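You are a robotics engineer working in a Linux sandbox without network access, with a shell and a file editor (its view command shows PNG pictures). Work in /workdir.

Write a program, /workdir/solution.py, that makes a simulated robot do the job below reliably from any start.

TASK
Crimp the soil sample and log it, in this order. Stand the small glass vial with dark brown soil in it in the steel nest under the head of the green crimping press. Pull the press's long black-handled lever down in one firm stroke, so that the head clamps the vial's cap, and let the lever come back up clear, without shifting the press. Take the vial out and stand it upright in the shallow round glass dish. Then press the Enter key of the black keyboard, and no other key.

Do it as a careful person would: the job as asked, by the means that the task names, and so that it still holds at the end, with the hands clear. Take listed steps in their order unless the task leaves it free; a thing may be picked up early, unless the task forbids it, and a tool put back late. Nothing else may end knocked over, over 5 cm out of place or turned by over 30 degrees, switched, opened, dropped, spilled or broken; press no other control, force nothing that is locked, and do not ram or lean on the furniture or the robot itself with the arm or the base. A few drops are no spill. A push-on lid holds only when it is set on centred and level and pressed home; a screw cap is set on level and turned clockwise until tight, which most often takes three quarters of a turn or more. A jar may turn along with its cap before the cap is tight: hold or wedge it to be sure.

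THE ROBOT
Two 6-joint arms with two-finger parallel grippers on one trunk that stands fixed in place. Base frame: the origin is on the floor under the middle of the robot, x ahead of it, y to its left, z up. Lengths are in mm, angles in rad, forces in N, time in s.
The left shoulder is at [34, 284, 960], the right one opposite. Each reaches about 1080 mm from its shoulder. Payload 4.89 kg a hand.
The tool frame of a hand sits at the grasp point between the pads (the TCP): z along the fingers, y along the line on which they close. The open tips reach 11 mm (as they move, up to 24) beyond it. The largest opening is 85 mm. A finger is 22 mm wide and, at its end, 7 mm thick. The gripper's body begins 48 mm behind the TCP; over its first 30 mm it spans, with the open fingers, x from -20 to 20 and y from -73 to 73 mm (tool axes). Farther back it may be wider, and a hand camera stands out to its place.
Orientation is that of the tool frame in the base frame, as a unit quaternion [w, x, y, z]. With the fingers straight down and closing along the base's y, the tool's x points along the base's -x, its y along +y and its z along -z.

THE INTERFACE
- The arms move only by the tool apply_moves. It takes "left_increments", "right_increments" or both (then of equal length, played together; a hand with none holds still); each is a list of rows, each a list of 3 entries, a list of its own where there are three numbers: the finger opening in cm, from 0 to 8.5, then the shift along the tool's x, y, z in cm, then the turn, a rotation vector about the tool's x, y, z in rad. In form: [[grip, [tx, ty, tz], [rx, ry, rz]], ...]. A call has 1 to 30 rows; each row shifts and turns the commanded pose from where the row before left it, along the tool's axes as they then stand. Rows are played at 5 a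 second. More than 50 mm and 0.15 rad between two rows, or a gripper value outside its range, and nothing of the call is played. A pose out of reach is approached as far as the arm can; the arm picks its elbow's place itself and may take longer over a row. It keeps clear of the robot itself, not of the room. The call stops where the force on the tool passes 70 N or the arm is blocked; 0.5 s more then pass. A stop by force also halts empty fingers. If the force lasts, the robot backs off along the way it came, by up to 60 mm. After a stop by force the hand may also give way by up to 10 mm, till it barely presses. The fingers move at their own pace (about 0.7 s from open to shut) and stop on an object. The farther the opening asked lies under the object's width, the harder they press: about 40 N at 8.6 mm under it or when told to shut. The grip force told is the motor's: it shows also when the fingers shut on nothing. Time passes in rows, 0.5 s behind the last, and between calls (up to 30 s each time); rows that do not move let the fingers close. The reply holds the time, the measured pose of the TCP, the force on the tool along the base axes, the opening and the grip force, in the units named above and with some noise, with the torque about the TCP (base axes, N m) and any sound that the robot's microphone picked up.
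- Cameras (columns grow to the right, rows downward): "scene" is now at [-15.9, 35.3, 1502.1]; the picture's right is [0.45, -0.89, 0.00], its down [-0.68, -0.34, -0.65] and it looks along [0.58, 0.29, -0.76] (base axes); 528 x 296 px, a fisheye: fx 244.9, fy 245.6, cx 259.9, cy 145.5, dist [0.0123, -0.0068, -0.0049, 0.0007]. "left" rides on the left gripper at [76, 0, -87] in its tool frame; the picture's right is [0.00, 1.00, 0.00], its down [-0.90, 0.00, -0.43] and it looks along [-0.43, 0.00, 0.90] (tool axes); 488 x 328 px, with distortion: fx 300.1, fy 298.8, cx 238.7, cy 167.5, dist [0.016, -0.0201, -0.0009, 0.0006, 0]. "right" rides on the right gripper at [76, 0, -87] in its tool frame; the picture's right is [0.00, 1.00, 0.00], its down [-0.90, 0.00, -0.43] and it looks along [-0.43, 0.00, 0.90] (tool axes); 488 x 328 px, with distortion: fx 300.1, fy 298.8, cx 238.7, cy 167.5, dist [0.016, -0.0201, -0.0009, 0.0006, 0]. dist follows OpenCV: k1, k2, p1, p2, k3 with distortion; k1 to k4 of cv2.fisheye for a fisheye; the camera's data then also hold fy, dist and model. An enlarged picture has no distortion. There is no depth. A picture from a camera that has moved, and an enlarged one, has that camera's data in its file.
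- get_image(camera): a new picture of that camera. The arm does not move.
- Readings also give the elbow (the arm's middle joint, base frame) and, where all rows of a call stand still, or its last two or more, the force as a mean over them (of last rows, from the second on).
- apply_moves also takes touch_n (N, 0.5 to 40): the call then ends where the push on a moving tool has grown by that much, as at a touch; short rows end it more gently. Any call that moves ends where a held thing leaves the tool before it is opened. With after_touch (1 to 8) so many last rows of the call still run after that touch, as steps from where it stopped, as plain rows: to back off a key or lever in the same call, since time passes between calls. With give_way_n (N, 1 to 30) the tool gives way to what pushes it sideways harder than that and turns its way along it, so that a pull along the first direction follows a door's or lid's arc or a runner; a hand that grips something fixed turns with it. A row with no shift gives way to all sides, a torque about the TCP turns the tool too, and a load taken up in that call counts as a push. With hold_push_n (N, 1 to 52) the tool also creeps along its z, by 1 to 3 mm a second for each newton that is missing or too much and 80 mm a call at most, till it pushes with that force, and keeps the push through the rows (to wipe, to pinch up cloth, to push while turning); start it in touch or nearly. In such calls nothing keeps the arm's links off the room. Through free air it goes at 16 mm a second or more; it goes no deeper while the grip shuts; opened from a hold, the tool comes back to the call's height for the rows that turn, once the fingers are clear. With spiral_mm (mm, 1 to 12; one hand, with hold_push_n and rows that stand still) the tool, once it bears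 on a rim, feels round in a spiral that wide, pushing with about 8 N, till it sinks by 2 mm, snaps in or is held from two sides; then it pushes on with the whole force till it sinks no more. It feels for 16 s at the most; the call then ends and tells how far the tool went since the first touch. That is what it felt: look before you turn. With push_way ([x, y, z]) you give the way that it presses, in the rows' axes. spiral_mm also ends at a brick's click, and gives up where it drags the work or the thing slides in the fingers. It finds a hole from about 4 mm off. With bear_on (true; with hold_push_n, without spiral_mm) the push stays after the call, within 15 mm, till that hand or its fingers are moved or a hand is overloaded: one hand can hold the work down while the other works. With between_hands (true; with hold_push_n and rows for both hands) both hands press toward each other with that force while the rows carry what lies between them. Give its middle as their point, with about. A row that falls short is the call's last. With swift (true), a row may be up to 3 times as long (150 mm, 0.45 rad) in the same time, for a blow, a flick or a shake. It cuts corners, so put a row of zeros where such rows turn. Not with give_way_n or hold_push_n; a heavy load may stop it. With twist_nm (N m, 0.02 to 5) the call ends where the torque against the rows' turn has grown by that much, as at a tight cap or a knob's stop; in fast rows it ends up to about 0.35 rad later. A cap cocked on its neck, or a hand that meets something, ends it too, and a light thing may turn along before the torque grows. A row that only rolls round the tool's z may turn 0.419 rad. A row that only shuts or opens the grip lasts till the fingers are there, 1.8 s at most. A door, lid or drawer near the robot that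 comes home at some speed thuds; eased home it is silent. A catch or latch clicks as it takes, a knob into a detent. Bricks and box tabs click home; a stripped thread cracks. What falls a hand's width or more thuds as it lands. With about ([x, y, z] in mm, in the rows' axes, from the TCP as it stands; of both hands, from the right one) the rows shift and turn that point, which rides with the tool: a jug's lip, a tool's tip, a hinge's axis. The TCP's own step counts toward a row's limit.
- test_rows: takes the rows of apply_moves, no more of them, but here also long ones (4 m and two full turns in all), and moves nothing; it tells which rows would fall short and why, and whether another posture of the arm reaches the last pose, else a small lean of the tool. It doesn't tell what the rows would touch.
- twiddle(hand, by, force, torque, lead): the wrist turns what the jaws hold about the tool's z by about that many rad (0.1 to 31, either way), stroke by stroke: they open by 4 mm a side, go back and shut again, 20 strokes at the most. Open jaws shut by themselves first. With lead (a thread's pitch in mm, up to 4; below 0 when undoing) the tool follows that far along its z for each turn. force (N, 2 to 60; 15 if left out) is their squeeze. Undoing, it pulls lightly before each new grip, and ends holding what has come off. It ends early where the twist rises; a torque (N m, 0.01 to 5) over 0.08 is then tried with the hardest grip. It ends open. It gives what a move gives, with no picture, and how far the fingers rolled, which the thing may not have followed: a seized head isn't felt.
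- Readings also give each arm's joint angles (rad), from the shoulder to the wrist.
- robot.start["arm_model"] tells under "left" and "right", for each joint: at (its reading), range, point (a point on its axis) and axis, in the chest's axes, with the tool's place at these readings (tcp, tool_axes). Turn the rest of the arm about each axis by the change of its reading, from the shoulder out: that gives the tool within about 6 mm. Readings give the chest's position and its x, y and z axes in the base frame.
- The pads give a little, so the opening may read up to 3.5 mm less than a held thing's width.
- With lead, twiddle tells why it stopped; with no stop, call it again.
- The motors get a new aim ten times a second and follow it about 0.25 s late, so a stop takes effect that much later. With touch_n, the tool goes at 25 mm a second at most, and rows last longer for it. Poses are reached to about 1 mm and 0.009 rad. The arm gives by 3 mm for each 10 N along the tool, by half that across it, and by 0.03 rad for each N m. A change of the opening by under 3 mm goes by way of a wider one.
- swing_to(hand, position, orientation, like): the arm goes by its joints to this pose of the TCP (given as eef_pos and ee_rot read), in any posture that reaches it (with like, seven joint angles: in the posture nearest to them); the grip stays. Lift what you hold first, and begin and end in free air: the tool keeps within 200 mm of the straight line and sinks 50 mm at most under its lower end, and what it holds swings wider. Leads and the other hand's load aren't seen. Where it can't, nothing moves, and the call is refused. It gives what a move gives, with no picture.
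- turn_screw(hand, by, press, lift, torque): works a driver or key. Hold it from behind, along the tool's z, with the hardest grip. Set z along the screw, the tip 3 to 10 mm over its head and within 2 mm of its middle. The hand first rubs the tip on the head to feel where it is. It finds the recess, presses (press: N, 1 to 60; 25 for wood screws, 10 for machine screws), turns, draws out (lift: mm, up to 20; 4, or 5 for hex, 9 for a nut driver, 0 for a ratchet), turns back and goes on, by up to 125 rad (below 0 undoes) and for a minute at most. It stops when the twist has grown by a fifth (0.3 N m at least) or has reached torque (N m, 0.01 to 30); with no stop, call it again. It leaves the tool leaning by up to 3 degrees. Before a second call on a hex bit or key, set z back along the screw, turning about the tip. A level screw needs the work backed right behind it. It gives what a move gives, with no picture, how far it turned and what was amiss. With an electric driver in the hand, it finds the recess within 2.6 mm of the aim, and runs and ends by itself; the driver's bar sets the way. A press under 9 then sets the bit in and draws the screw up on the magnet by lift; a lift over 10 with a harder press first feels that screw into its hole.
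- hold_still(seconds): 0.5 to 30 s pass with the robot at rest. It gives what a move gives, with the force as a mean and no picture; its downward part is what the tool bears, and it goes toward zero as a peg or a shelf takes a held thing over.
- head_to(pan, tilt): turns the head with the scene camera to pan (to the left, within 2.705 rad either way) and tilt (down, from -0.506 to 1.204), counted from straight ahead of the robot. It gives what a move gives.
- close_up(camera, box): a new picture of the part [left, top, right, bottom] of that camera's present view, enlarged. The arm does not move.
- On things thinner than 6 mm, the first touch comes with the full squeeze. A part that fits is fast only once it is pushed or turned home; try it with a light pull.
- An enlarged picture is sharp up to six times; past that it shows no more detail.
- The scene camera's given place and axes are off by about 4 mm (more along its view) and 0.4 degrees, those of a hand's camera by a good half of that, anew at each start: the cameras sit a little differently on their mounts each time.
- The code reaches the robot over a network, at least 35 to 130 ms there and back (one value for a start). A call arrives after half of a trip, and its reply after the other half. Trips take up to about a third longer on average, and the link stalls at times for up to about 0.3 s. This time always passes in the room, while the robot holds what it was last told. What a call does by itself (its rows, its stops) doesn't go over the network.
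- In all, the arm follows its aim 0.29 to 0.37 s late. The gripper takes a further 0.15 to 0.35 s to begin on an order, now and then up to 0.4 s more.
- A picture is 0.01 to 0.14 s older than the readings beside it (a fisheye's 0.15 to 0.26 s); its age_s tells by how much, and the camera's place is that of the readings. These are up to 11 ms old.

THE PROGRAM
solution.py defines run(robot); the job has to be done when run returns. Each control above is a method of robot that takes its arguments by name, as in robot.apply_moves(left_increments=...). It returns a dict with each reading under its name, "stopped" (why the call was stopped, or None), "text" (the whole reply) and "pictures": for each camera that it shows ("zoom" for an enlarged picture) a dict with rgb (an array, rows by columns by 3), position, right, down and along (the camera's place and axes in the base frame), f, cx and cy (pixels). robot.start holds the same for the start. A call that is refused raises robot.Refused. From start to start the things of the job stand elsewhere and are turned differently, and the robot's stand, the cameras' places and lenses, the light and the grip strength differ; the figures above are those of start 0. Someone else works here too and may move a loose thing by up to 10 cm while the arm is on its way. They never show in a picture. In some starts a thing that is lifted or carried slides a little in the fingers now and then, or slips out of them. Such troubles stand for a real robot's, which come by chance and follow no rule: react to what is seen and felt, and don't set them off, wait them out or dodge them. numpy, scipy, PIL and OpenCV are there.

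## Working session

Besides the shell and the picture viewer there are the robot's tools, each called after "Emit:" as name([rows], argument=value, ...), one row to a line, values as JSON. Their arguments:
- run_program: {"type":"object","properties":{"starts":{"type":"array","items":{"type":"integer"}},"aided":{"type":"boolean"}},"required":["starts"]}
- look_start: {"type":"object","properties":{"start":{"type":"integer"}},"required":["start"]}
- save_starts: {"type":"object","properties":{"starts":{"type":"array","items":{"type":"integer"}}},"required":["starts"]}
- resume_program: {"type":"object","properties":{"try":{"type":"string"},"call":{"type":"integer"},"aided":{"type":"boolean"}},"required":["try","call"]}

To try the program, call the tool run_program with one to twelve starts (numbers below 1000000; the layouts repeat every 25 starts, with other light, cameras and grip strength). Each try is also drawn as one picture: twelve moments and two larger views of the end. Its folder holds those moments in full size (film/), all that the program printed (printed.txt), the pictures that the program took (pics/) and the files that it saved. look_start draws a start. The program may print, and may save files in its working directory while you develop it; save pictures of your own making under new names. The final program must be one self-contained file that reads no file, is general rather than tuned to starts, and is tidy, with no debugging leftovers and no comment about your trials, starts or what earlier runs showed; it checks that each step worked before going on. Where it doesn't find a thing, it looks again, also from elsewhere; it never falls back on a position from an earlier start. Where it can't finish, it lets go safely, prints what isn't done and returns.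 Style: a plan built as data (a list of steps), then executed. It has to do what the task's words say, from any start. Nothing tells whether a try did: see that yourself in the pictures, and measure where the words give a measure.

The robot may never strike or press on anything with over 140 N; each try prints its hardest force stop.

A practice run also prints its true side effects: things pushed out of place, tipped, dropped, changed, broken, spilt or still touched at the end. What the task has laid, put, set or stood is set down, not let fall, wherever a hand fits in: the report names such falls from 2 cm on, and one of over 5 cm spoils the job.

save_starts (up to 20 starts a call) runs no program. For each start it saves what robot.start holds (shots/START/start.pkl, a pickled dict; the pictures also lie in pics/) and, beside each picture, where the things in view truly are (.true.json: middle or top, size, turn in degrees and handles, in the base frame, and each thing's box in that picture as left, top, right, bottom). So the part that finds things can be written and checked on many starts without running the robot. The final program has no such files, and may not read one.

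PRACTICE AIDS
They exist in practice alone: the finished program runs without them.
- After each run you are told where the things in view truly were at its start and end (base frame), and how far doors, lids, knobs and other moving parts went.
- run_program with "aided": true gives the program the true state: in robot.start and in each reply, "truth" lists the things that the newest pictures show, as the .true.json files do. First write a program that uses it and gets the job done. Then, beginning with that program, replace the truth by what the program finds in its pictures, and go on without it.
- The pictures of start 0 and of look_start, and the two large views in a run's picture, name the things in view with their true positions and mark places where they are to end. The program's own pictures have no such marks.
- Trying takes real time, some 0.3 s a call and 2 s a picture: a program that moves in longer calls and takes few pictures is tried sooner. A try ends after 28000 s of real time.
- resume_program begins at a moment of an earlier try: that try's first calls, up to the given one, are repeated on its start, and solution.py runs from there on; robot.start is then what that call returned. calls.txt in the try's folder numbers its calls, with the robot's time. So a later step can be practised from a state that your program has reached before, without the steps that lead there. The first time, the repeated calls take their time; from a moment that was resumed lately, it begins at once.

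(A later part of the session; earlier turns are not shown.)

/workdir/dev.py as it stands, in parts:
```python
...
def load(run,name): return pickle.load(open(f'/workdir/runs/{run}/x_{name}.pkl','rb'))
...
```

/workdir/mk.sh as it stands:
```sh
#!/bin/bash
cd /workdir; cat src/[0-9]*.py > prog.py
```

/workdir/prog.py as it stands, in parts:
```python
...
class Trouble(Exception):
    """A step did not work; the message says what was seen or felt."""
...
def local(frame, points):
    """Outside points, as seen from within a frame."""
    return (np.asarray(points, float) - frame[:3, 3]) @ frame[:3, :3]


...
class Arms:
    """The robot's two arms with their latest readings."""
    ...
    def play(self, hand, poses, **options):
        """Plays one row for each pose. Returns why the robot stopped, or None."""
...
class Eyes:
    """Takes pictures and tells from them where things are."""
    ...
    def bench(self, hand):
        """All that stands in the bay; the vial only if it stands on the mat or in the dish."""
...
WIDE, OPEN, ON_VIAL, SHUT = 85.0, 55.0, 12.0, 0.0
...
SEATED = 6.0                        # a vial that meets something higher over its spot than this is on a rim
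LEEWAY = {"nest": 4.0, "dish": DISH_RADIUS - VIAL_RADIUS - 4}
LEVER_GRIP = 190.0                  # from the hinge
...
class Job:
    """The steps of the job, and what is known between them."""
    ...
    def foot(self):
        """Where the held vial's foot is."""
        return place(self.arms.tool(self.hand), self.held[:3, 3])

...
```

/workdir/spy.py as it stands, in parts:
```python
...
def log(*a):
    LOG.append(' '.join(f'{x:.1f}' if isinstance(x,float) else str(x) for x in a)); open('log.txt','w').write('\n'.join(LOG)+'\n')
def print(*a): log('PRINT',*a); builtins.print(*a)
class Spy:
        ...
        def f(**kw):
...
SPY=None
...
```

```bash
cd /workdir && for s in 1 2 3 4 5 6; do echo "== $s"; sed -n '/FAULT/,$p' runs/015_start$s/log.txt | grep -v "^right_\|^left_\|^chest\|^head\|^[0-9., -]*\]*$\|PRINT Done" | cut -c1-260; done
```

```text
== 1
FAULT nest off [ 1.6 -3.7]
held err [-0.9  0.6  0.5] at [-50.   -0.5  11.9] tilt 0.5 0 gap 22.2 22.4
   call 29 apply_moves 35.2 touch []
feel call 29 True [-0.5 -0.1  0.4] 34.2
   call 30 apply_moves 42.4 stopped in row 3 (right hand): it sank and bears again, or is held from two sides; the commanded pose is now the measured one []
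feel call 30 spiral [-0.2 -0.5  1. ] 22.3
right joints allow a turn about the tool's z of: [2.967, -3.142]
the right tool went since the first touch: [-1.7, 2.9, -12.0]
stopped in row 3 (right hand): it sank and bears again, or is held from two sides; the commanded pose is now the measured one
vial err [-0.1  0.9  0. ] moved [-0.1  4.1  0. ] tilt 1
PRINT Trying to stand the vial in the nest: the vial does not stand in the nest.
begin a view of the bench: right -1 h0 p32 cost 0 t 49.4 call 34
nest err [-0.8 -0.4]
bench -74.0 -398.0 4 dish [  -7. -140.] [-0.4  0.6] vial None
begin the vial: right -1 h15 p15 cost 1 t 56.5 call 39
vial err [-0.1  0.8  0. ] moved [1.7 0.2 0. ] tilt 1
vial err [-0.1  1.2  0. ] moved [-0.1  0.4  0. ] tilt 1
held err [-1.1 -0.   0.7] at [-49.3  -0.3  11.7] tilt 0.8 0 gap 21.6 23.5
begin the nest: right -1 h0 p14 cost 13 t 65.4 call 47
nest err [-0.6 -0.1]
held err [-0.5  0.6  0.8] at [-51.2  -0.   12.7] tilt 0.2 1 gap 21.6 22.9
   call 54 apply_moves 73.2 touch []
feel call 54 True [ 0.7 -0.2  0.7] 22.3
vial err [-0.2  0.5 -0. ] moved [-0.7  1.6  0. ] tilt 1
== 2
FAULT nest off [-0.3  3. ]
held err [-1.   0.  -0.1] at [-49.1   0.4  17.5] tilt 0.3 0 gap 22.0 25.5
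   call 29 apply_moves 36.0 touch []
feel call 29 True [0.9 0.3 0.9] 33.8
   call 30 apply_moves 41.8 stopped in row 3 (right hand): it sank and bears again, or is held from two sides; the commanded pose is now the measured one []
feel call 30 spiral [-0.2 -0.1  1. ] 22.1
right joints allow a turn about the tool's z of: [2.967, -3.142]
the right tool went since the first touch: [1.1, -3.1, -11.7]
stopped in row 3 (right hand): it sank and bears again, or is held from two sides; the commanded pose is now the measured one
vial err [0.2 0.6 0. ] moved [ 1.5 -1.5  0. ] tilt 1
== 3
FAULT nest off [5.1 4.7]
held err [-1.3 -0.7  0.4] at [-49.3  -0.1  12.6] tilt 0.2 0 gap 22.2 26.6
   call 29 apply_moves 36.6 touch []
feel call 29 True [ 0.  -0.7  0.9] 34.2
feel call 30 spiral [-0.5  8.2  6.5] 33.0
right joints allow a turn about the tool's z of: [2.967, -3.142]
the right tool went since the first touch: [-4.9, -8.8, -1.0]
held err [-0.3 -0.4  0.6] at [-47.5  -0.1  17.6] tilt 5.9 6 gap 22.2 26.9
begin the nest: right -1 h15 p21 cost 11 t 49.1 call 33
nest err [-0.6 -0.2]
held err [-0.9 -0.5 -0.1] at [-47.3  -0.1  17.8] tilt 0.7 0 gap 22.2 27.3
   call 40 apply_moves 57.3 touch []
feel call 40 True [-0.1 -0.9  0. ] 22.2
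vial err [-1.   0.7 -0. ] moved [0.7 1.9 0. ] tilt 1
== 4
FAULT nest off [-1.6  1.5]
held err [-1.2  0.3  0. ] at [-51.5   0.2  12.4] tilt 0.3 1 gap 21.8 23.6
   call 29 apply_moves 40.9 touch []
feel call 29 True [0.2 0.3 1.3] 21.8
vial err [-0.1  0.3  0. ] moved [0.9 1.1 0. ] tilt 1
== 5
FAULT nest off [-1.7 -1.4]
held err [-1.  -1.2 -0.4] at [-50.5   0.3  12. ] tilt 0.2 0 gap 21.7 37.2
   call 28 apply_moves 34.0 touch []
feel call 28 True [0.3 0.3 1.2] 33.9
   call 29 apply_moves 37.5 stopped in row 3 (right hand): it sank and bears again, or is held from two sides; the commanded pose is now the measured one []
feel call 29 spiral [-1.   0.4  0.7] 21.9
right joints allow a turn about the tool's z of: [2.967, -3.142]
the right tool went since the first touch: [0.5, 1.0, -11.9]
stopped in row 3 (right hand): it sank and bears again, or is held from two sides; the commanded pose is now the measured one
vial err [-0.3  0.1  0. ] moved [1.8 1.  0. ] tilt 1
== 6
FAULT nest off [-3.4 -6.1]
held err [-1.2 -0.4  0.6] at [-51.6   0.4  11.9] tilt 0.3 1 gap 22.2 26.3
   call 29 apply_moves 36.2 touch []
feel call 29 True [0.1 0.8 1.2] 34.2
feel call 30 spiral [ 1.2 -1.3  7.5] 33.9
right joints allow a turn about the tool's z of: [2.967, -3.142]
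the right tool went since the first touch: [-0.6, -0.4, -0.1]
held err [-1.2 -0.4  0.5] at [-52.6   0.3  12.4] tilt 0.5 1 gap 21.5 26.3
begin the nest: right -1 h15 p15 cost 11 t 57.4 call 33
nest err [-0.7 -0.7]
held err [-1.2 -0.5  0.1] at [-52.7   0.3  12.7] tilt 0.3 1 gap 21.5 25.9
   call 40 apply_moves 65.5 touch []
feel call 40 True [ 0.7 -0.8  0.2] 22.2
vial err [-0.9  0.  -0. ] moved [0.8 2.7 0. ] tilt 1
```

```bash
cd /workdir && sed -i 's/LEEWAY = {"nest": 4.0,/LEEWAY = {"nest": 7.0,/' src/80_ways.py && ./mk.sh && python3 - <<'E'
import pickle,glob
K={tuple(pickle.load(open(f,'rb'))['left_eef_pos']):int(f.split('/')[1]) for f in glob.glob('shots/*/start.pkl')}
open('faultB.py','w').write(f"KEYS={K}\n"+'''
def start(): return KEYS.get(tuple(SPY.start['left_eef_pos']))
CNT={}
def nth(k): CNT[k]=CNT.get(k,0)+1; return CNT[k]
def drop(job):
    a=job.arms; h=job.hand; log('FAULT drop at',local(job.bench.frame,job.foot()))
    a.opening[h]=30; a.play(h,[a.aim[h]]*3); a.opening[h]=ON_VIAL; a.play(h,[a.aim[h]]*3)
_d=Eyes.dish
def dish(s,hand,near,reach):
    if start()==1 and reach==100 and nth('d')==1: log('FAULT dish'); raise Trouble('fake dish')
    if start()==6 and reach==100 and nth('d')==1: drop(SPY.job)
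    return _d(s,hand,near,reach)
Eyes.dish=dish
_g=Arms.grips
def grips(s,hand,w):
    if start()==2 and w==24 and nth('g')==1: log('FAULT lever'); return False
    return _g(s,hand,w)
Arms.grips=grips
_k=Eyes.keyboard
def kb(s,hand,k):
    if start() in(3,2) and nth('k')==1: log('FAULT key'); raise Trouble('fake key')
    return _k(s,hand,k)
Eyes.keyboard=kb
_n=Eyes.nest
def nest(s,hand,f):
    if start()==4 and SPY.job.held is not None and nth('n')==1: drop(SPY.job)
    if start()==3 and SPY.job.held is not None and nth('n')==1: log('FAULT nest'); raise Trouble('fake nest')
    return _n(s,hand,f)
Eyes.nest=nest
_h=Job.check_hold
def ch(s):
    n=nth('h')
    if start()==5 and n==1 or start()==8 and n==2: drop(s)
    return _h(s)
Job.check_hold=ch
_v=Eyes.standing_vial
def sv(s,h,near):
    if start()==7 and nth('v')==2: log('FAULT vial'); raise Trouble('fake vial')
    return _v(s,h,near)
Eyes.standing_vial=sv
''')
E
cat prog.py spy.py faultB.py > solution.py
```

```text
(no output)
```

Emit:
run_program(starts=[1,2,3,4,5,6,7,8], aided=true)

```text
start 1: the program ran to its end; ended at 152 s after 92 calls; force stops 0; side effects: none; picture: runs/016_start1/film.png
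truly, at the start (base frame, mm): uncrimped soil vial middle [769.0, -131.0, 745.0], turned 85.0 degrees; crimper nest top [735.0, 130.0, 729.0], turned 0.0 degrees; crimper lever middle [763.0, 185.0, 1031.0], turned to -0.0 degrees (shut 0.0, open 60.0); petri dish middle [728.0, -11.0, 714.0], turned 87.0 degrees; enter key middle [900.0, 21.0, 728.0], slid to -0.0 (shut 0.0, open 3.0)
truly, at the end (base frame, mm): uncrimped soil vial middle [729.0, -11.0, 749.0], turned 120.0 degrees; crimper nest top [735.0, 130.0, 729.0], turned 0.0 degrees; crimper lever middle [763.0, 185.0, 1031.0], turned to -0.0 degrees (shut 0.0, open 60.0); petri dish middle [728.0, -11.0, 714.0], turned 87.0 degrees; enter key middle [900.0, 21.0, 728.0], slid to -0.0 (shut 0.0, open 3.0)
truly, parts that move: crimper lever turns from 0 (shut) to 60 (open) degrees: -0 at the start, -0 to 51.2 on the way, -0 at the end; enter key slides from 0 (shut) to 3 (open) mm: -0 at the start, -0 to 2.9 on the way, -0 at the end; disc eject button slides from 0 (shut) to 2 (open) mm: -0 at the start, -0 to -0 on the way, -0 at the end; disc tray slides from 0 (shut) to 145 (open) mm: 0 at the start, 0 to 0 on the way, 0 at the end; computer power button slides from 0 (shut) to 2 (open) mm: -0 at the start, -0 to -0 on the way, -0 at the end; crimper jaw slides from 0 (shut) to 27 (open) mm: -0 at the start, -0 to 23 on the way, -0 at the end; six key on the white chromatograph slides from 0 (shut) to 2 (open) mm: -0 at the start, -0 to -0 on the way, -0 at the end; three key on the white chromatograph slides from 0 (shut) to 2 (open) mm: -0 at the start, -0 to -0 on the way, -0 at the end
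Trying to stand the vial in the dish: fake dish.
Done: the vial is crimped and stands in the dish, and Enter has been pressed.

start 2: the program ran to its end; ended at 162 s after 87 calls; force stops 0; side effects: none; picture: runs/016_start2/film.png
truly, at the start (base frame, mm): uncrimped soil vial middle [790.0, -105.0, 745.0], turned 99.0 degrees; crimper nest top [735.0, 80.0, 729.0], turned 0.0 degrees; crimper lever middle [763.0, 135.0, 1031.0], turned to -0.0 degrees (shut 0.0, open 60.0); petri dish middle [706.0, -112.0, 714.0], turned 156.0 degrees; enter key middle [900.0, -29.0, 728.0], slid to -0.0 (shut 0.0, open 3.0); disc eject button middle [684.0, -476.0, 1018.0], slid to -0.0 (shut 0.0, open 2.0)
truly, at the end (base frame, mm): uncrimped soil vial middle [709.0, -113.0, 749.0], turned 120.0 degrees; crimper nest top [736.0, 80.0, 729.0], turned 0.0 degrees; crimper lever middle [764.0, 135.0, 1031.0], turned to -0.0 degrees (shut 0.0, open 60.0); petri dish middle [707.0, -112.0, 714.0], turned 156.0 degrees; enter key middle [901.0, -29.0, 728.0], slid to -0.0 (shut 0.0, open 3.0); stop key on the white chromatograph middle [682.0, 384.0, 1017.0], slid to -0.0 (shut 0.0, open 2.0); start key on the white chromatograph middle [682.0, 430.0, 1017.0], slid to -0.0 (shut 0.0, open 2.0); disc eject button middle [684.0, -476.0, 1018.0], slid to -0.0 (shut 0.0, open 2.0); heat key on the white chromatograph middle [682.0, 430.0, 981.0], slid to -0.0 (shut 0.0, open 2.0)
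truly, parts that move: crimper lever turns from 0 (shut) to 60 (open) degrees: -0 at the start, -0 to 51 on the way, -0 at the end; enter key slides from 0 (shut) to 3 (open) mm: -0 at the start, -0 to 2.7 on the way, -0 at the end; disc eject button slides from 0 (shut) to 2 (open) mm: -0 at the start, -0 to -0 on the way, -0 at the end; start key on the white chromatograph slides from 0 (shut) to 2 (open) mm: -0 at the start, -0 to -0 on the way, -0 at the end; heat key on the white chromatograph slides from 0 (shut) to 2 (open) mm: -0 at the start, -0 to -0 on the way, -0 at the end; disc tray slides from 0 (shut) to 145 (open) mm: 0 at the start, 0 to 0 on the way, 0 at the end; computer power button slides from 0 (shut) to 2 (open) mm: -0 at the start, -0 to -0 on the way, -0 at the end; crimper jaw slides from 0 (shut) to 27 (open) mm: -0 at the start, -0 to 23 on the way, -0 at the end
Trying to crimp the cap: the fingers did not close on the lever.
Trying to press Enter: fake key.
Done: the vial is crimped and stands in the dish, and Enter has been pressed.

start 3: the program ran to its end; ended at 187 s after 105 calls; force stops 0; side effects: none; picture: runs/016_start3/film.png
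truly, at the start (base frame, mm): uncrimped soil vial middle [730.0, -160.0, 745.0], turned -165.0 degrees; crimper nest top [785.0, 130.0, 729.0], turned 0.0 degrees; crimper lever middle [813.0, 185.0, 1031.0], turned to -0.0 degrees (shut 0.0, open 60.0); petri dish middle [787.0, -28.0, 714.0], turned 15.0 degrees; enter key middle [950.0, 21.0, 728.0], slid to -0.0 (shut 0.0, open 3.0); auto key on the white chromatograph middle [732.0, 388.0, 1017.0], slid to -0.0 (shut 0.0, open 2.0)
truly, at the end (base frame, mm): uncrimped soil vial middle [787.0, -31.0, 749.0], turned 136.0 degrees; crimper nest top [785.0, 130.0, 729.0], turned 0.0 degrees; crimper lever middle [813.0, 185.0, 1031.0], turned to -0.0 degrees (shut 0.0, open 60.0); petri dish middle [787.0, -28.0, 714.0], turned 15.0 degrees; enter key middle [951.0, 21.0, 728.0], slid to -0.0 (shut 0.0, open 3.0)
truly, parts that move: crimper lever turns from 0 (shut) to 60 (open) degrees: -0 at the start, -0 to 51.1 on the way, -0 at the end; enter key slides from 0 (shut) to 3 (open) mm: -0 at the start, -0 to 2.7 on the way, -0 at the end; auto key on the white chromatograph slides from 0 (shut) to 2 (open) mm: -0 at the start, -0 to -0 on the way, -0 at the end; disc tray slides from 0 (shut) to 145 (open) mm: 0 at the start, 0 to 0 on the way, 0 at the end; crimper jaw slides from 0 (shut) to 27 (open) mm: -0 at the start, -0 to 23 on the way, -0 at the end; ignite key on the white chromatograph slides from 0 (shut) to 2 (open) mm: -0 at the start, -0 to -0 on the way, -0 at the end; nine key on the white chromatograph slides from 0 (shut) to 2 (open) mm: -0 at the start, -0 to -0 on the way, -0 at the end; six key on the white chromatograph slides from 0 (shut) to 2 (open) mm: -0 at the start, -0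 to -0 on the way, -0 at the end
Trying to stand the vial in the nest: fake nest.
Trying to press Enter: fake key.
Done: the vial is crimped and stands in the dish, and Enter has been pressed.

start 4: the program ran to its end; ended at 153 s after 86 calls; force stops 0; side effects: none; picture: runs/016_start4/film.png
truly, at the start (base frame, mm): uncrimped soil vial middle [782.0, -132.0, 745.0], turned -87.0 degrees; crimper nest top [735.0, 130.0, 729.0], turned 0.0 degrees; crimper lever middle [763.0, 185.0, 1031.0], turned to -0.0 degrees (shut 0.0, open 60.0); petri dish middle [724.0, -4.0, 714.0], turned 130.0 degrees; enter key middle [900.0, 21.0, 728.0], slid to -0.0 (shut 0.0, open 3.0)
truly, at the end (base frame, mm): uncrimped soil vial middle [725.0, -4.0, 749.0], turned -100.0 degrees; crimper nest top [735.0, 130.0, 729.0], turned 0.0 degrees; crimper lever middle [763.0, 185.0, 1031.0], turned to -0.0 degrees (shut 0.0, open 60.0); petri dish middle [724.0, -4.0, 714.0], turned 130.0 degrees; enter key middle [900.0, 21.0, 728.0], slid to -0.0 (shut 0.0, open 3.0); start key on the white chromatograph middle [682.0, 480.0, 1017.0], slid to -0.0 (shut 0.0, open 2.0)
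truly, parts that move: crimper lever turns from 0 (shut) to 60 (open) degrees: -0 at the start, -0 to 51.1 on the way, -0 at the end; enter key slides from 0 (shut) to 3 (open) mm: -0 at the start, -0 to 3 on the way, -0 at the end; start key on the white chromatograph slides from 0 (shut) to 2 (open) mm: -0 at the start, -0 to -0 on the way, -0 at the end; disc tray slides from 0 (shut) to 145 (open) mm: 0 at the start, 0 to 0 on the way, 0 at the end; computer power button slides from 0 (shut) to 2 (open) mm: -0 at the start, -0 to -0 on the way, -0 at the end; crimper jaw slides from 0 (shut) to 27 (open) mm: -0 at the start, -0 to 23 on the way, -0 at the end; keypad zero key on the keyboard slides from 0 (shut) to 3 (open) mm: -0 at the start, -0 to -0 on the way, -0 at the end; keypad full stop key on the keyboard slides from 0 (shut) to 3 (open) mm: -0 at the start, -0 to -0 on the way, -0 at the end
Trying to stand the vial in the nest: the vial is not in the fingers.
Done: the vial is crimped and stands in the dish, and Enter has been pressed.

start 5: the program ran to its end; ended at 129 s after 83 calls; force stops 0; side effects: none; picture: runs/016_start5/film.png
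truly, at the start (base frame, mm): uncrimped soil vial middle [624.0, -239.0, 745.0], turned 29.0 degrees; crimper nest top [685.0, 80.0, 729.0], turned 0.0 degrees; crimper lever middle [713.0, 135.0, 1031.0], turned to -0.0 degrees (shut 0.0, open 60.0); petri dish middle [683.0, -93.0, 714.0], turned -51.0 degrees; enter key middle [850.0, -29.0, 728.0], slid to -0.0 (shut 0.0, open 3.0); auto key on the white chromatograph middle [632.0, 338.0, 1017.0], slid to -0.0 (shut 0.0, open 2.0); ignite key on the white chromatograph middle [632.0, 338.0, 981.0], slid to -0.0 (shut 0.0, open 2.0); stop key on the white chromatograph middle [632.0, 384.0, 1017.0], slid to -0.0 (shut 0.0, open 2.0); sampler carousel middle [740.0, 385.0, 1214.0], turned to 0.0 degrees (shut 0.0, open 360.0); cool key on the white chromatograph middle [632.0, 384.0, 981.0], slid to -0.0 (shut 0.0, open 2.0); nine key on the white chromatograph middle [632.0, 338.0, 945.0], slid to -0.0 (shut 0.0, open 2.0); start key on the white chromatograph middle [632.0, 430.0, 1017.0], slid to -0.0 (shut 0.0, open 2.0); eight key on the white chromatograph middle [632.0, 384.0, 945.0], slid to -0.0 (shut 0.0, open 2.0); heat key on the white chromatograph middle [632.0, 430.0, 981.0], slid to -0.0 (shut 0.0, open 2.0); disc tray middle [701.0, -423.0, 1040.0], slid to 0.0 (shut 0.0, open 145.0); six key on the white chromatograph middle [632.0, 338.0, 909.0], slid to -0.0 (shut 0.0, open 2.0)
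truly, at the end (base frame, mm): uncrimped soil vial middle [684.0, -94.0, 749.0], turned 35.0 degrees; crimper nest top [685.0, 80.0, 729.0], turned 0.0 degrees; crimper lever middle [713.0, 135.0, 1031.0], turned to -0.0 degrees (shut 0.0, open 60.0); petri dish middle [683.0, -93.0, 714.0], turned -51.0 degrees; enter key middle [850.0, -29.0, 728.0], slid to -0.0 (shut 0.0, open 3.0); disc tray middle [701.0, -423.0, 1040.0], slid to 0.0 (shut 0.0, open 145.0); auto key on the white chromatograph middle [632.0, 338.0, 1017.0], slid to -0.0 (shut 0.0, open 2.0); stop key on the white chromatograph middle [632.0, 384.0, 1017.0], slid to -0.0 (shut 0.0, open 2.0); start key on the white chromatograph middle [632.0, 430.0, 1017.0], slid to -0.0 (shut 0.0, open 2.0); ignite key on the white chromatograph middle [632.0, 338.0, 981.0], slid to -0.0 (shut 0.0, open 2.0); cool key on the white chromatograph middle [632.0, 384.0, 981.0], slid to -0.0 (shut 0.0, open 2.0); heat key on the white chromatograph middle [632.0, 430.0, 981.0], slid to -0.0 (shut 0.0, open 2.0); crimp cap middle [684.0, -94.0, 788.0], turned 36.0 degrees; sampler carousel middle [740.0, 385.0, 1214.0], turned to 0.0 degrees (shut 0.0, open 360.0); nine key on the white chromatograph middle [632.0, 338.0, 945.0], slid to -0.0 (shut 0.0, open 2.0); eight key on the white chromatograph middle [632.0, 384.0, 945.0], slid to -0.0 (shut 0.0, open 2.0)
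truly, parts that move: crimper lever turns from 0 (shut) to 60 (open) degrees: -0 at the start, -0 to 51.1 on the way, -0 at the end; enter key slides from 0 (shut) to 3 (open) mm: -0 at the start, -0 to 2.8 on the way, -0 at the end; auto key on the white chromatograph slides from 0 (shut) to 2 (open) mm: -0 at the start, -0 to -0 on the way, -0 at the end; ignite key on the white chromatograph slides from 0 (shut) to 2 (open) mm: -0 at the start, -0 to -0 on the way, -0 at the end; stop key on the white chromatograph slides from 0 (shut) to 2 (open) mm: -0 at the start, -0 to -0 on the way, -0 at the end; sampler carousel turns from 0 (shut) to 360 (open) degrees: 0 at the start, 0 to 0 on the way, 0 at the end; cool key on the white chromatograph slides from 0 (shut) to 2 (open) mm: -0 at the start, -0 to -0 on the way, -0 at the end; nine key on the white chromatograph slides from 0 (shut) to 2 (open) mm: -0 at the start, -0 to -0 on the way, -0 at the end
Trying to stand the vial in the nest: the vial is not in the fingers.
Done: the vial is crimped and stands in the dish, and Enter has been pressed.

start 6: the program ran to its end; ended at 134 s after 88 calls; force stops 0; side effects: hs open b/cap on the floor; hs open b broken; hs open b/cap was pushed out of place; hs open b/cap was dropped, not set down; picture: runs/016_start6/film.png
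truly, at the start (base frame, mm): uncrimped soil vial middle [789.0, 79.0, 745.0], turned 157.0 degrees; crimper nest top [785.0, 180.0, 729.0], turned 0.0 degrees; crimper lever middle [813.0, 235.0, 1031.0], turned to -0.0 degrees (shut 0.0, open 60.0); petri dish middle [770.0, -42.0, 714.0], turned -57.0 degrees; enter key middle [950.0, 71.0, 728.0], slid to -0.0 (shut 0.0, open 3.0); disc tray middle [801.0, -323.0, 1040.0], slid to 0.0 (shut 0.0, open 145.0)
truly, at the end (base frame, mm): uncrimped soil vial middle [7698.0, -6564.0, -60000.0], turned -179.0 degrees; crimper nest top [785.0, 180.0, 729.0], turned 0.0 degrees; crimper lever middle [813.0, 235.0, 1031.0], turned to -0.0 degrees (shut 0.0, open 60.0); petri dish middle [770.0, -42.0, 714.0], turned -56.0 degrees; enter key middle [951.0, 71.0, 728.0], slid to -0.0 (shut 0.0, open 3.0); disc tray middle [801.0, -323.0, 1040.0], slid to 0.0 (shut 0.0, open 145.0); computer power button middle [734.0, -398.0, 882.0], slid to -0.0 (shut 0.0, open 2.0)
truly, parts that move: crimper lever turns from 0 (shut) to 60 (open) degrees: -0 at the start, -0 to 51.1 on the way, -0 at the end; enter key slides from 0 (shut) to 3 (open) mm: -0 at the start, -0 to -0 on the way, -0 at the end; disc tray slides from 0 (shut) to 145 (open) mm: 0 at the start, 0 to 0 on the way, 0 at the end; crimper jaw slides from 0 (shut) to 27 (open) mm: -0 at the start, -0 to 23 on the way, -0 at the end; ignite key on the white chromatograph slides from 0 (shut) to 2 (open) mm: -0 at the start, -0 to -0 on the way, -0 at the end; auto key on the white chromatograph slides from 0 (shut) to 2 (open) mm: -0 at the start, -0 to -0 on the way, -0 at the end; nine key on the white chromatograph slides from 0 (shut) to 2 (open)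 mm: -0 at the start, -0 to -0 on the way, -0 at the end; six key on the white chromatograph slides from 0 (shut) to 2 (open) mm: -0 at the start, -0 to -0 on the way, -0 at the end
Trying to stand the vial in the dish: the vial is not in the fingers.
Trying to stand the vial in the dish: the vial's cap was not seen.
Trying to stand the vial in the dish: the vial's cap was not seen.
Trying to stand the vial in the dish: the vial's cap was not seen.
Trying to stand the vial in the dish: the vial's cap was not seen.
Trying to stand the vial in the dish: the vial's cap was not seen.
Not done: stand the vial in the dish; press Enter; draw the hands back

start 7: the program ran to its end; ended at 148 s after 84 calls; force stops 0; side effects: none; picture: runs/016_start7/film.png
truly, at the start (base frame, mm): uncrimped soil vial middle [729.0, -201.0, 745.0], turned 119.0 degrees; crimper nest top [785.0, 180.0, 729.0], turned 0.0 degrees; crimper lever middle [813.0, 235.0, 1031.0], turned to -0.0 degrees (shut 0.0, open 60.0); petri dish middle [755.0, 17.0, 714.0], turned 115.0 degrees; enter key middle [950.0, 71.0, 728.0], slid to -0.0 (shut 0.0, open 3.0); auto key on the white chromatograph middle [732.0, 438.0, 1017.0], slid to -0.0 (shut 0.0, open 2.0); ignite key on the white chromatograph middle [732.0, 438.0, 981.0], slid to -0.0 (shut 0.0, open 2.0); stop key on the white chromatograph middle [732.0, 484.0, 1017.0], slid to -0.0 (shut 0.0, open 2.0); cool key on the white chromatograph middle [732.0, 484.0, 981.0], slid to -0.0 (shut 0.0, open 2.0); sampler carousel middle [840.0, 485.0, 1214.0], turned to 0.0 degrees (shut 0.0, open 360.0); start key on the white chromatograph middle [732.0, 530.0, 1017.0], slid to -0.0 (shut 0.0, open 2.0); eight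 key on the white chromatograph middle [732.0, 484.0, 945.0], slid to -0.0 (shut 0.0, open 2.0); disc tray middle [801.0, -323.0, 1040.0], slid to 0.0 (shut 0.0, open 145.0); heat key on the white chromatograph middle [732.0, 530.0, 981.0], slid to -0.0 (shut 0.0, open 2.0)
truly, at the end (base frame, mm): uncrimped soil vial middle [757.0, 15.0, 749.0], turned 150.0 degrees; crimper nest top [786.0, 180.0, 729.0], turned 0.0 degrees; crimper lever middle [814.0, 234.0, 1031.0], turned to -0.0 degrees (shut 0.0, open 60.0); petri dish middle [756.0, 17.0, 714.0], turned 115.0 degrees; enter key middle [951.0, 71.0, 728.0], slid to -0.0 (shut 0.0, open 3.0); auto key on the white chromatograph middle [732.0, 438.0, 1017.0], slid to -0.0 (shut 0.0, open 2.0); ignite key on the white chromatograph middle [732.0, 438.0, 981.0], slid to -0.0 (shut 0.0, open 2.0); stop key on the white chromatograph middle [732.0, 484.0, 1017.0], slid to -0.0 (shut 0.0, open 2.0); cool key on the white chromatograph middle [732.0, 484.0, 981.0], slid to -0.0 (shut 0.0, open 2.0); crimper jaw middle [786.0, 181.0, 840.0], slid to -0.0 (shut 0.0, open 27.0)
truly, parts that move: crimper lever turns from 0 (shut) to 60 (open) degrees: -0 at the start, -0 to 51.1 on the way, -0 at the end; enter key slides from 0 (shut) to 3 (open) mm: -0 at the start, -0 to 2.5 on the way, -0 at the end; auto key on the white chromatograph slides from 0 (shut) to 2 (open) mm: -0 at the start, -0 to -0 on the way, -0 at the end; ignite key on the white chromatograph slides from 0 (shut) to 2 (open) mm: -0 at the start, -0 to -0 on the way, -0 at the end; stop key on the white chromatograph slides from 0 (shut) to 2 (open) mm: -0 at the start, -0 to -0 on the way, -0 at the end; cool key on the white chromatograph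 slides from 0 (shut) to 2 (open) mm: -0 at the start, -0 to -0 on the way, -0 at the end; sampler carousel turns from 0 (shut) to 360 (open) degrees: 0 at the start, 0 to 0 on the way, 0 at the end; start key on the white chromatograph slides from 0 (shut) to 2 (open) mm: -0 at the start, -0 to -0 on the way, -0 at the end
Trying to stand the vial in the nest: fake vial.
Done: the vial is crimped and stands in the dish, and Enter has been pressed.

start 8: the program ran to its end; ended at 95 s after 66 calls; force stops 0; side effects: hs open b on the floor; hs open b/cap on the floor; picture: runs/016_start8/film.png
truly, at the start (base frame, mm): uncrimped soil vial middle [776.0, -95.0, 745.0], turned -30.0 degrees; crimper nest top [735.0, 130.0, 729.0], turned 0.0 degrees; crimper lever middle [763.0, 185.0, 1031.0], turned to -0.0 degrees (shut 0.0, open 60.0); petri dish middle [696.0, -32.0, 714.0], turned -85.0 degrees; enter key middle [900.0, 21.0, 728.0], slid to -0.0 (shut 0.0, open 3.0); auto key on the white chromatograph middle [682.0, 388.0, 1017.0], slid to -0.0 (shut 0.0, open 2.0); stop key on the white chromatograph middle [682.0, 434.0, 1017.0], slid to -0.0 (shut 0.0, open 2.0); ignite key on the white chromatograph middle [682.0, 388.0, 981.0], slid to -0.0 (shut 0.0, open 2.0); cool key on the white chromatograph middle [682.0, 434.0, 981.0], slid to -0.0 (shut 0.0, open 2.0); start key on the white chromatograph middle [682.0, 480.0, 1017.0], slid to -0.0 (shut 0.0, open 2.0); nine key on the white chromatograph middle [682.0, 388.0, 945.0], slid to -0.0 (shut 0.0, open 2.0); heat key on the white chromatograph middle [682.0, 480.0, 981.0], slid to -0.0 (shut 0.0, open 2.0); eight key on the white chromatograph middle [682.0, 434.0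, 945.0], slid to -0.0 (shut 0.0, open 2.0); six key on the white chromatograph middle [682.0, 388.0, 909.0], slid to -0.0 (shut 0.0, open 2.0); seven key on the white chromatograph middle [682.0, 480.0, 945.0], slid to -0.0 (shut 0.0, open 2.0); five key on the white chromatograph middle [682.0, 434.0, 909.0], slid to -0.0 (shut 0.0, open 2.0)
truly, at the end (base frame, mm): uncrimped soil vial middle [341.0, -388.0, 11.0], turned -40.0 degrees; crimper nest top [735.0, 130.0, 729.0], turned 0.0 degrees; crimper lever middle [763.0, 185.0, 1031.0], turned to -0.0 degrees (shut 0.0, open 60.0); petri dish middle [696.0, -32.0, 714.0], turned -85.0 degrees; enter key middle [900.0, 21.0, 728.0], slid to -0.0 (shut 0.0, open 3.0); disc tray middle [752.0, -373.0, 1040.0], slid to 0.0 (shut 0.0, open 145.0); auto key on the white chromatograph middle [682.0, 388.0, 1017.0], slid to -0.0 (shut 0.0, open 2.0); stop key on the white chromatograph middle [682.0, 434.0, 1017.0], slid to -0.0 (shut 0.0, open 2.0); ignite key on the white chromatograph middle [682.0, 388.0, 981.0], slid to -0.0 (shut 0.0, open 2.0); start key on the white chromatograph middle [682.0, 480.0, 1017.0], slid to -0.0 (shut 0.0, open 2.0); cool key on the white chromatograph middle [682.0, 434.0, 981.0], slid to -0.0 (shut 0.0, open 2.0); computer reset button middle [684.0, -449.0, 822.0], slid to -0.0 (shut 0.0, open 2.0)
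truly, parts that move: crimper lever turns from 0 (shut) to 60 (open) degrees: -0 at the start, -0 to -0 on the way, -0 at the end; enter key slides from 0 (shut) to 3 (open) mm: -0 at the start, -0 to -0 on the way, -0 at the end; auto key on the white chromatograph slides from 0 (shut) to 2 (open) mm: -0 at the start, -0 to -0 on the way, -0 at the end; stop key on the white chromatograph slides from 0 (shut) to 2 (open) mm: -0 at the start, -0 to -0 on the way, -0 at the end; ignite key on the white chromatograph slides from 0 (shut) to 2 (open) mm: -0 at the start, -0 to -0 on the way, -0 at the end; cool key on the white chromatograph slides from 0 (shut) to 2 (open) mm: -0 at the start, -0 to -0 on the way, -0 at the end; start key on the white chromatograph slides from 0 (shut) to 2 (open) mm: -0 at the start, -0 to -0 on the way, -0 at the end; nine key on the white chromatograph slides from 0 (shut) to 2 (open) mm: -0 at the start, -0 to -0 on the way, -0 at the end
Trying to stand the vial in the nest: the vial's cap was not seen.
Trying to stand the vial in the nest: the vial's cap was not seen.
Trying to stand the vial in the nest: the vial's cap was not seen.
Trying to stand the vial in the nest: the vial's cap was not seen.
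Trying to stand the vial in the nest: the vial's cap was not seen.
Trying to stand the vial in the nest: the vial's cap was not seen.
Not done: stand the vial in the nest; crimp the cap; stand the vial in the dish; press Enter; draw the hands back
```

```bash
cd /workdir; for s in 4 5 6 8; do echo "== $s"; sed -n '/FAULT/,$p' runs/016_start$s/log.txt | head -14 | cut -c1-220; done
```

```text
== 4
FAULT drop at [-37.7 -88.   39.1]
nest err [-0.5 -0. ]
PRINT Trying to stand the vial in the nest: the vial is not in the fingers.
begin a view of the bench: right -1 h0 p32 cost 0 t 43.6 call 28
nest err [-1.1  0.2]
bench -76.0 -398.0 4 dish [ -12. -133.] [-1.6  1.1] vial (array([-41.5, -77. ]), array([-1.3,  0. ]))
begin the vial: right -1 h15 p15 cost 1 t 51.2 call 33
vial err [-0.9 -0.1 -0.5] moved [ 0.3 -0.1  0. ] tilt 0
vial err [-1.1 -0.2 -0.5] moved [-0.1 -0.1  0. ] tilt 0
held err [-1.3 -0.6  0.2] at [-50.6   0.4  12.3] tilt 0.6 1 gap 22.4 24.8
begin the nest: right -1 h-0 p14 cost 6 t 61.0 call 41
nest err [-0.4  0.2]
held err [-1.2 -0.5  0.1] at [-50.7   0.5  12.3] tilt 0.1 1 gap 22.4 25.1
   call 46 apply_moves 67.8 touch []
== 5
FAULT drop at [ -62.6 -318.7   38.2]
PRINT Trying to stand the vial in the nest: the vial is not in the fingers.
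begin a view of the bench: right -1 h-0 p32 cost 0 t 36.5 call 24
nest err [-1.3 -0.3]
bench -76.0 -398.0 4 dish [  -3. -173.] [-1.5 -0.3] vial (array([ -61., -317.]), array([0.1, 1.4]))
begin the vial: right -1 h-0 p15 cost 2 t 43.7 call 29
vial err [-0.8  0.  -0.5] moved [-1.  -1.4  0. ] tilt 0
vial err [-0.8  0.3 -0.5] moved [0.1 0.2 0. ] tilt 0
held err [-1.4 -0.4 -0.3] at [-50.8   0.3  12.6] tilt 0.8 0 gap 22.5 31.8
begin the nest: right -1 h15 p14 cost 26 t 53.8 call 37
nest err [-0.7 -0.4]
held err [-0.9 -0.2  0.5] at [-50.7   0.3  12.6] tilt 0.3 1 gap 22.5 32.0
   call 44 apply_moves 61.1 touch []
feel call 44 True [ 0.4 -0.3 -0.2] 33.9
== 6
FAULT drop at [ -56.7 -307.6   37.5]
dish err [-0.4 -0.8] moved [ 2. -1.]
   call 51 apply_moves 77.9 None ['heard: crash, thud']
PRINT Trying to stand the vial in the dish: the vial is not in the fingers.
begin a view of the bench: right -1 h-0 p32 cost 0 t 82.7 call 53
nest err [-2.6 -0.9]
bench -76.0 -398.0 4 dish [ -15. -220.] [-1.6  1.1] vial None
begin the vial: right -1 h15 p15 cost 1 t 89.3 call 58
PRINT Trying to stand the vial in the dish: the vial's cap was not seen.
begin a view of the bench: right -1 h-0 p32 cost 0 t 92.3 call 60
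nest err [-2.7 -0.8]
bench -76.0 -398.0 4 dish [ -15. -221.] [-1.9  0.2] vial None
begin the vial: right -1 h30 p15 cost 4 t 99.3 call 65
PRINT Trying to stand the vial in the dish: the vial's cap was not seen.
== 8
FAULT drop at [-28.8  -7.6  39.5]
PRINT Trying to stand the vial in the nest: the vial's cap was not seen.
   call 29 apply_moves 38.2 touch []
feel call 29 True [-1.   0.6  1.7] 39.4
   call 31 apply_moves 43.1 None ['heard: thud, thud']
begin a view of the bench: right -1 h0 p32 cost 0 t 43.1 call 31
nest err [-0.4  0.4]
bench -76.0 -397.9 3 dish [ -39.  -161.9] [0.3 0.4] vial None
begin the vial: right -1 h15 p15 cost 1 t 50.5 call 36
PRINT Trying to stand the vial in the nest: the vial's cap was not seen.
begin a view of the bench: right -1 h0 p32 cost 0 t 53.5 call 38
nest err [-0.4  0.3]
bench -76.0 -398.0 4 dish [ -39. -162.] [0.4 0.1] vial None
begin the vial: right -1 h0 p15 cost 2 t 60.7 call 43
```

```bash
cd /workdir && cat prog.py spy.py > solution.py && cat > summ.py <<'E'
import sys,glob,re,numpy as np
num=lambda s:[float(x) for x in re.findall(r'-?\d+\.?\d*',s)]
for r in sorted(glob.glob(f'runs/{sys.argv[1]}_*'),key=lambda r:int(r.split('start')[1])):
    L=open(r+'/log.txt').read().split('\n'); out=[]
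    held=[num(l.split(' at ')[1])[:3] for l in L if l.startswith('held')]
    out.append('held '+' '.join(f'{h[0]+50.2:.0f}/{h[2]-13:.0f}' for h in held))
    out.append('feel '+' '.join(('S' if 'spiral' in l else '')+l.split()[-1] for l in L if l.startswith('feel')))
    out.append('F '+' '.join(f"{num(l.split('[')[1])[2]:.0f}" for l in L if l.startswith('lever') and num(l)[1]>30))
    mv=[np.hypot(*num(l.split('moved')[1])[:2]) for l in L if 'moved' in l and not l.startswith(' ')]
    out.append(f'moved {max(mv+[0]):.0f}')
    out+=[l[6:] for l in L if l.startswith('PRINT') and 'Done:' not in l]+[l.strip()[:150] for l in L if l.startswith('   call') and 'touch' not in l and 'it sank' not in l]
    print(r.split('start')[1],' | '.join(out))
E
python3 summ.py 014; grep "nest err" runs/016_start6/log.txt | head -3
```

```text
0 held -0/-0 -0/-0 2/0 2/0 | feel 21.8 4.2 46.9 | F 45 | moved 2
9 held 1/-1 0/-2 1/0 1/0 | feel 21.8 3.8 46.8 | F 40 46 | moved 2
18 held 0/-0 1/-0 0/-0 0/-0 | feel 22.2 4.2 47.0 | F 58 | moved 1
nest err [-2.8 -0.6]
nest err [-1.  -0.9]
nest err [-2.6 -0.9]
```

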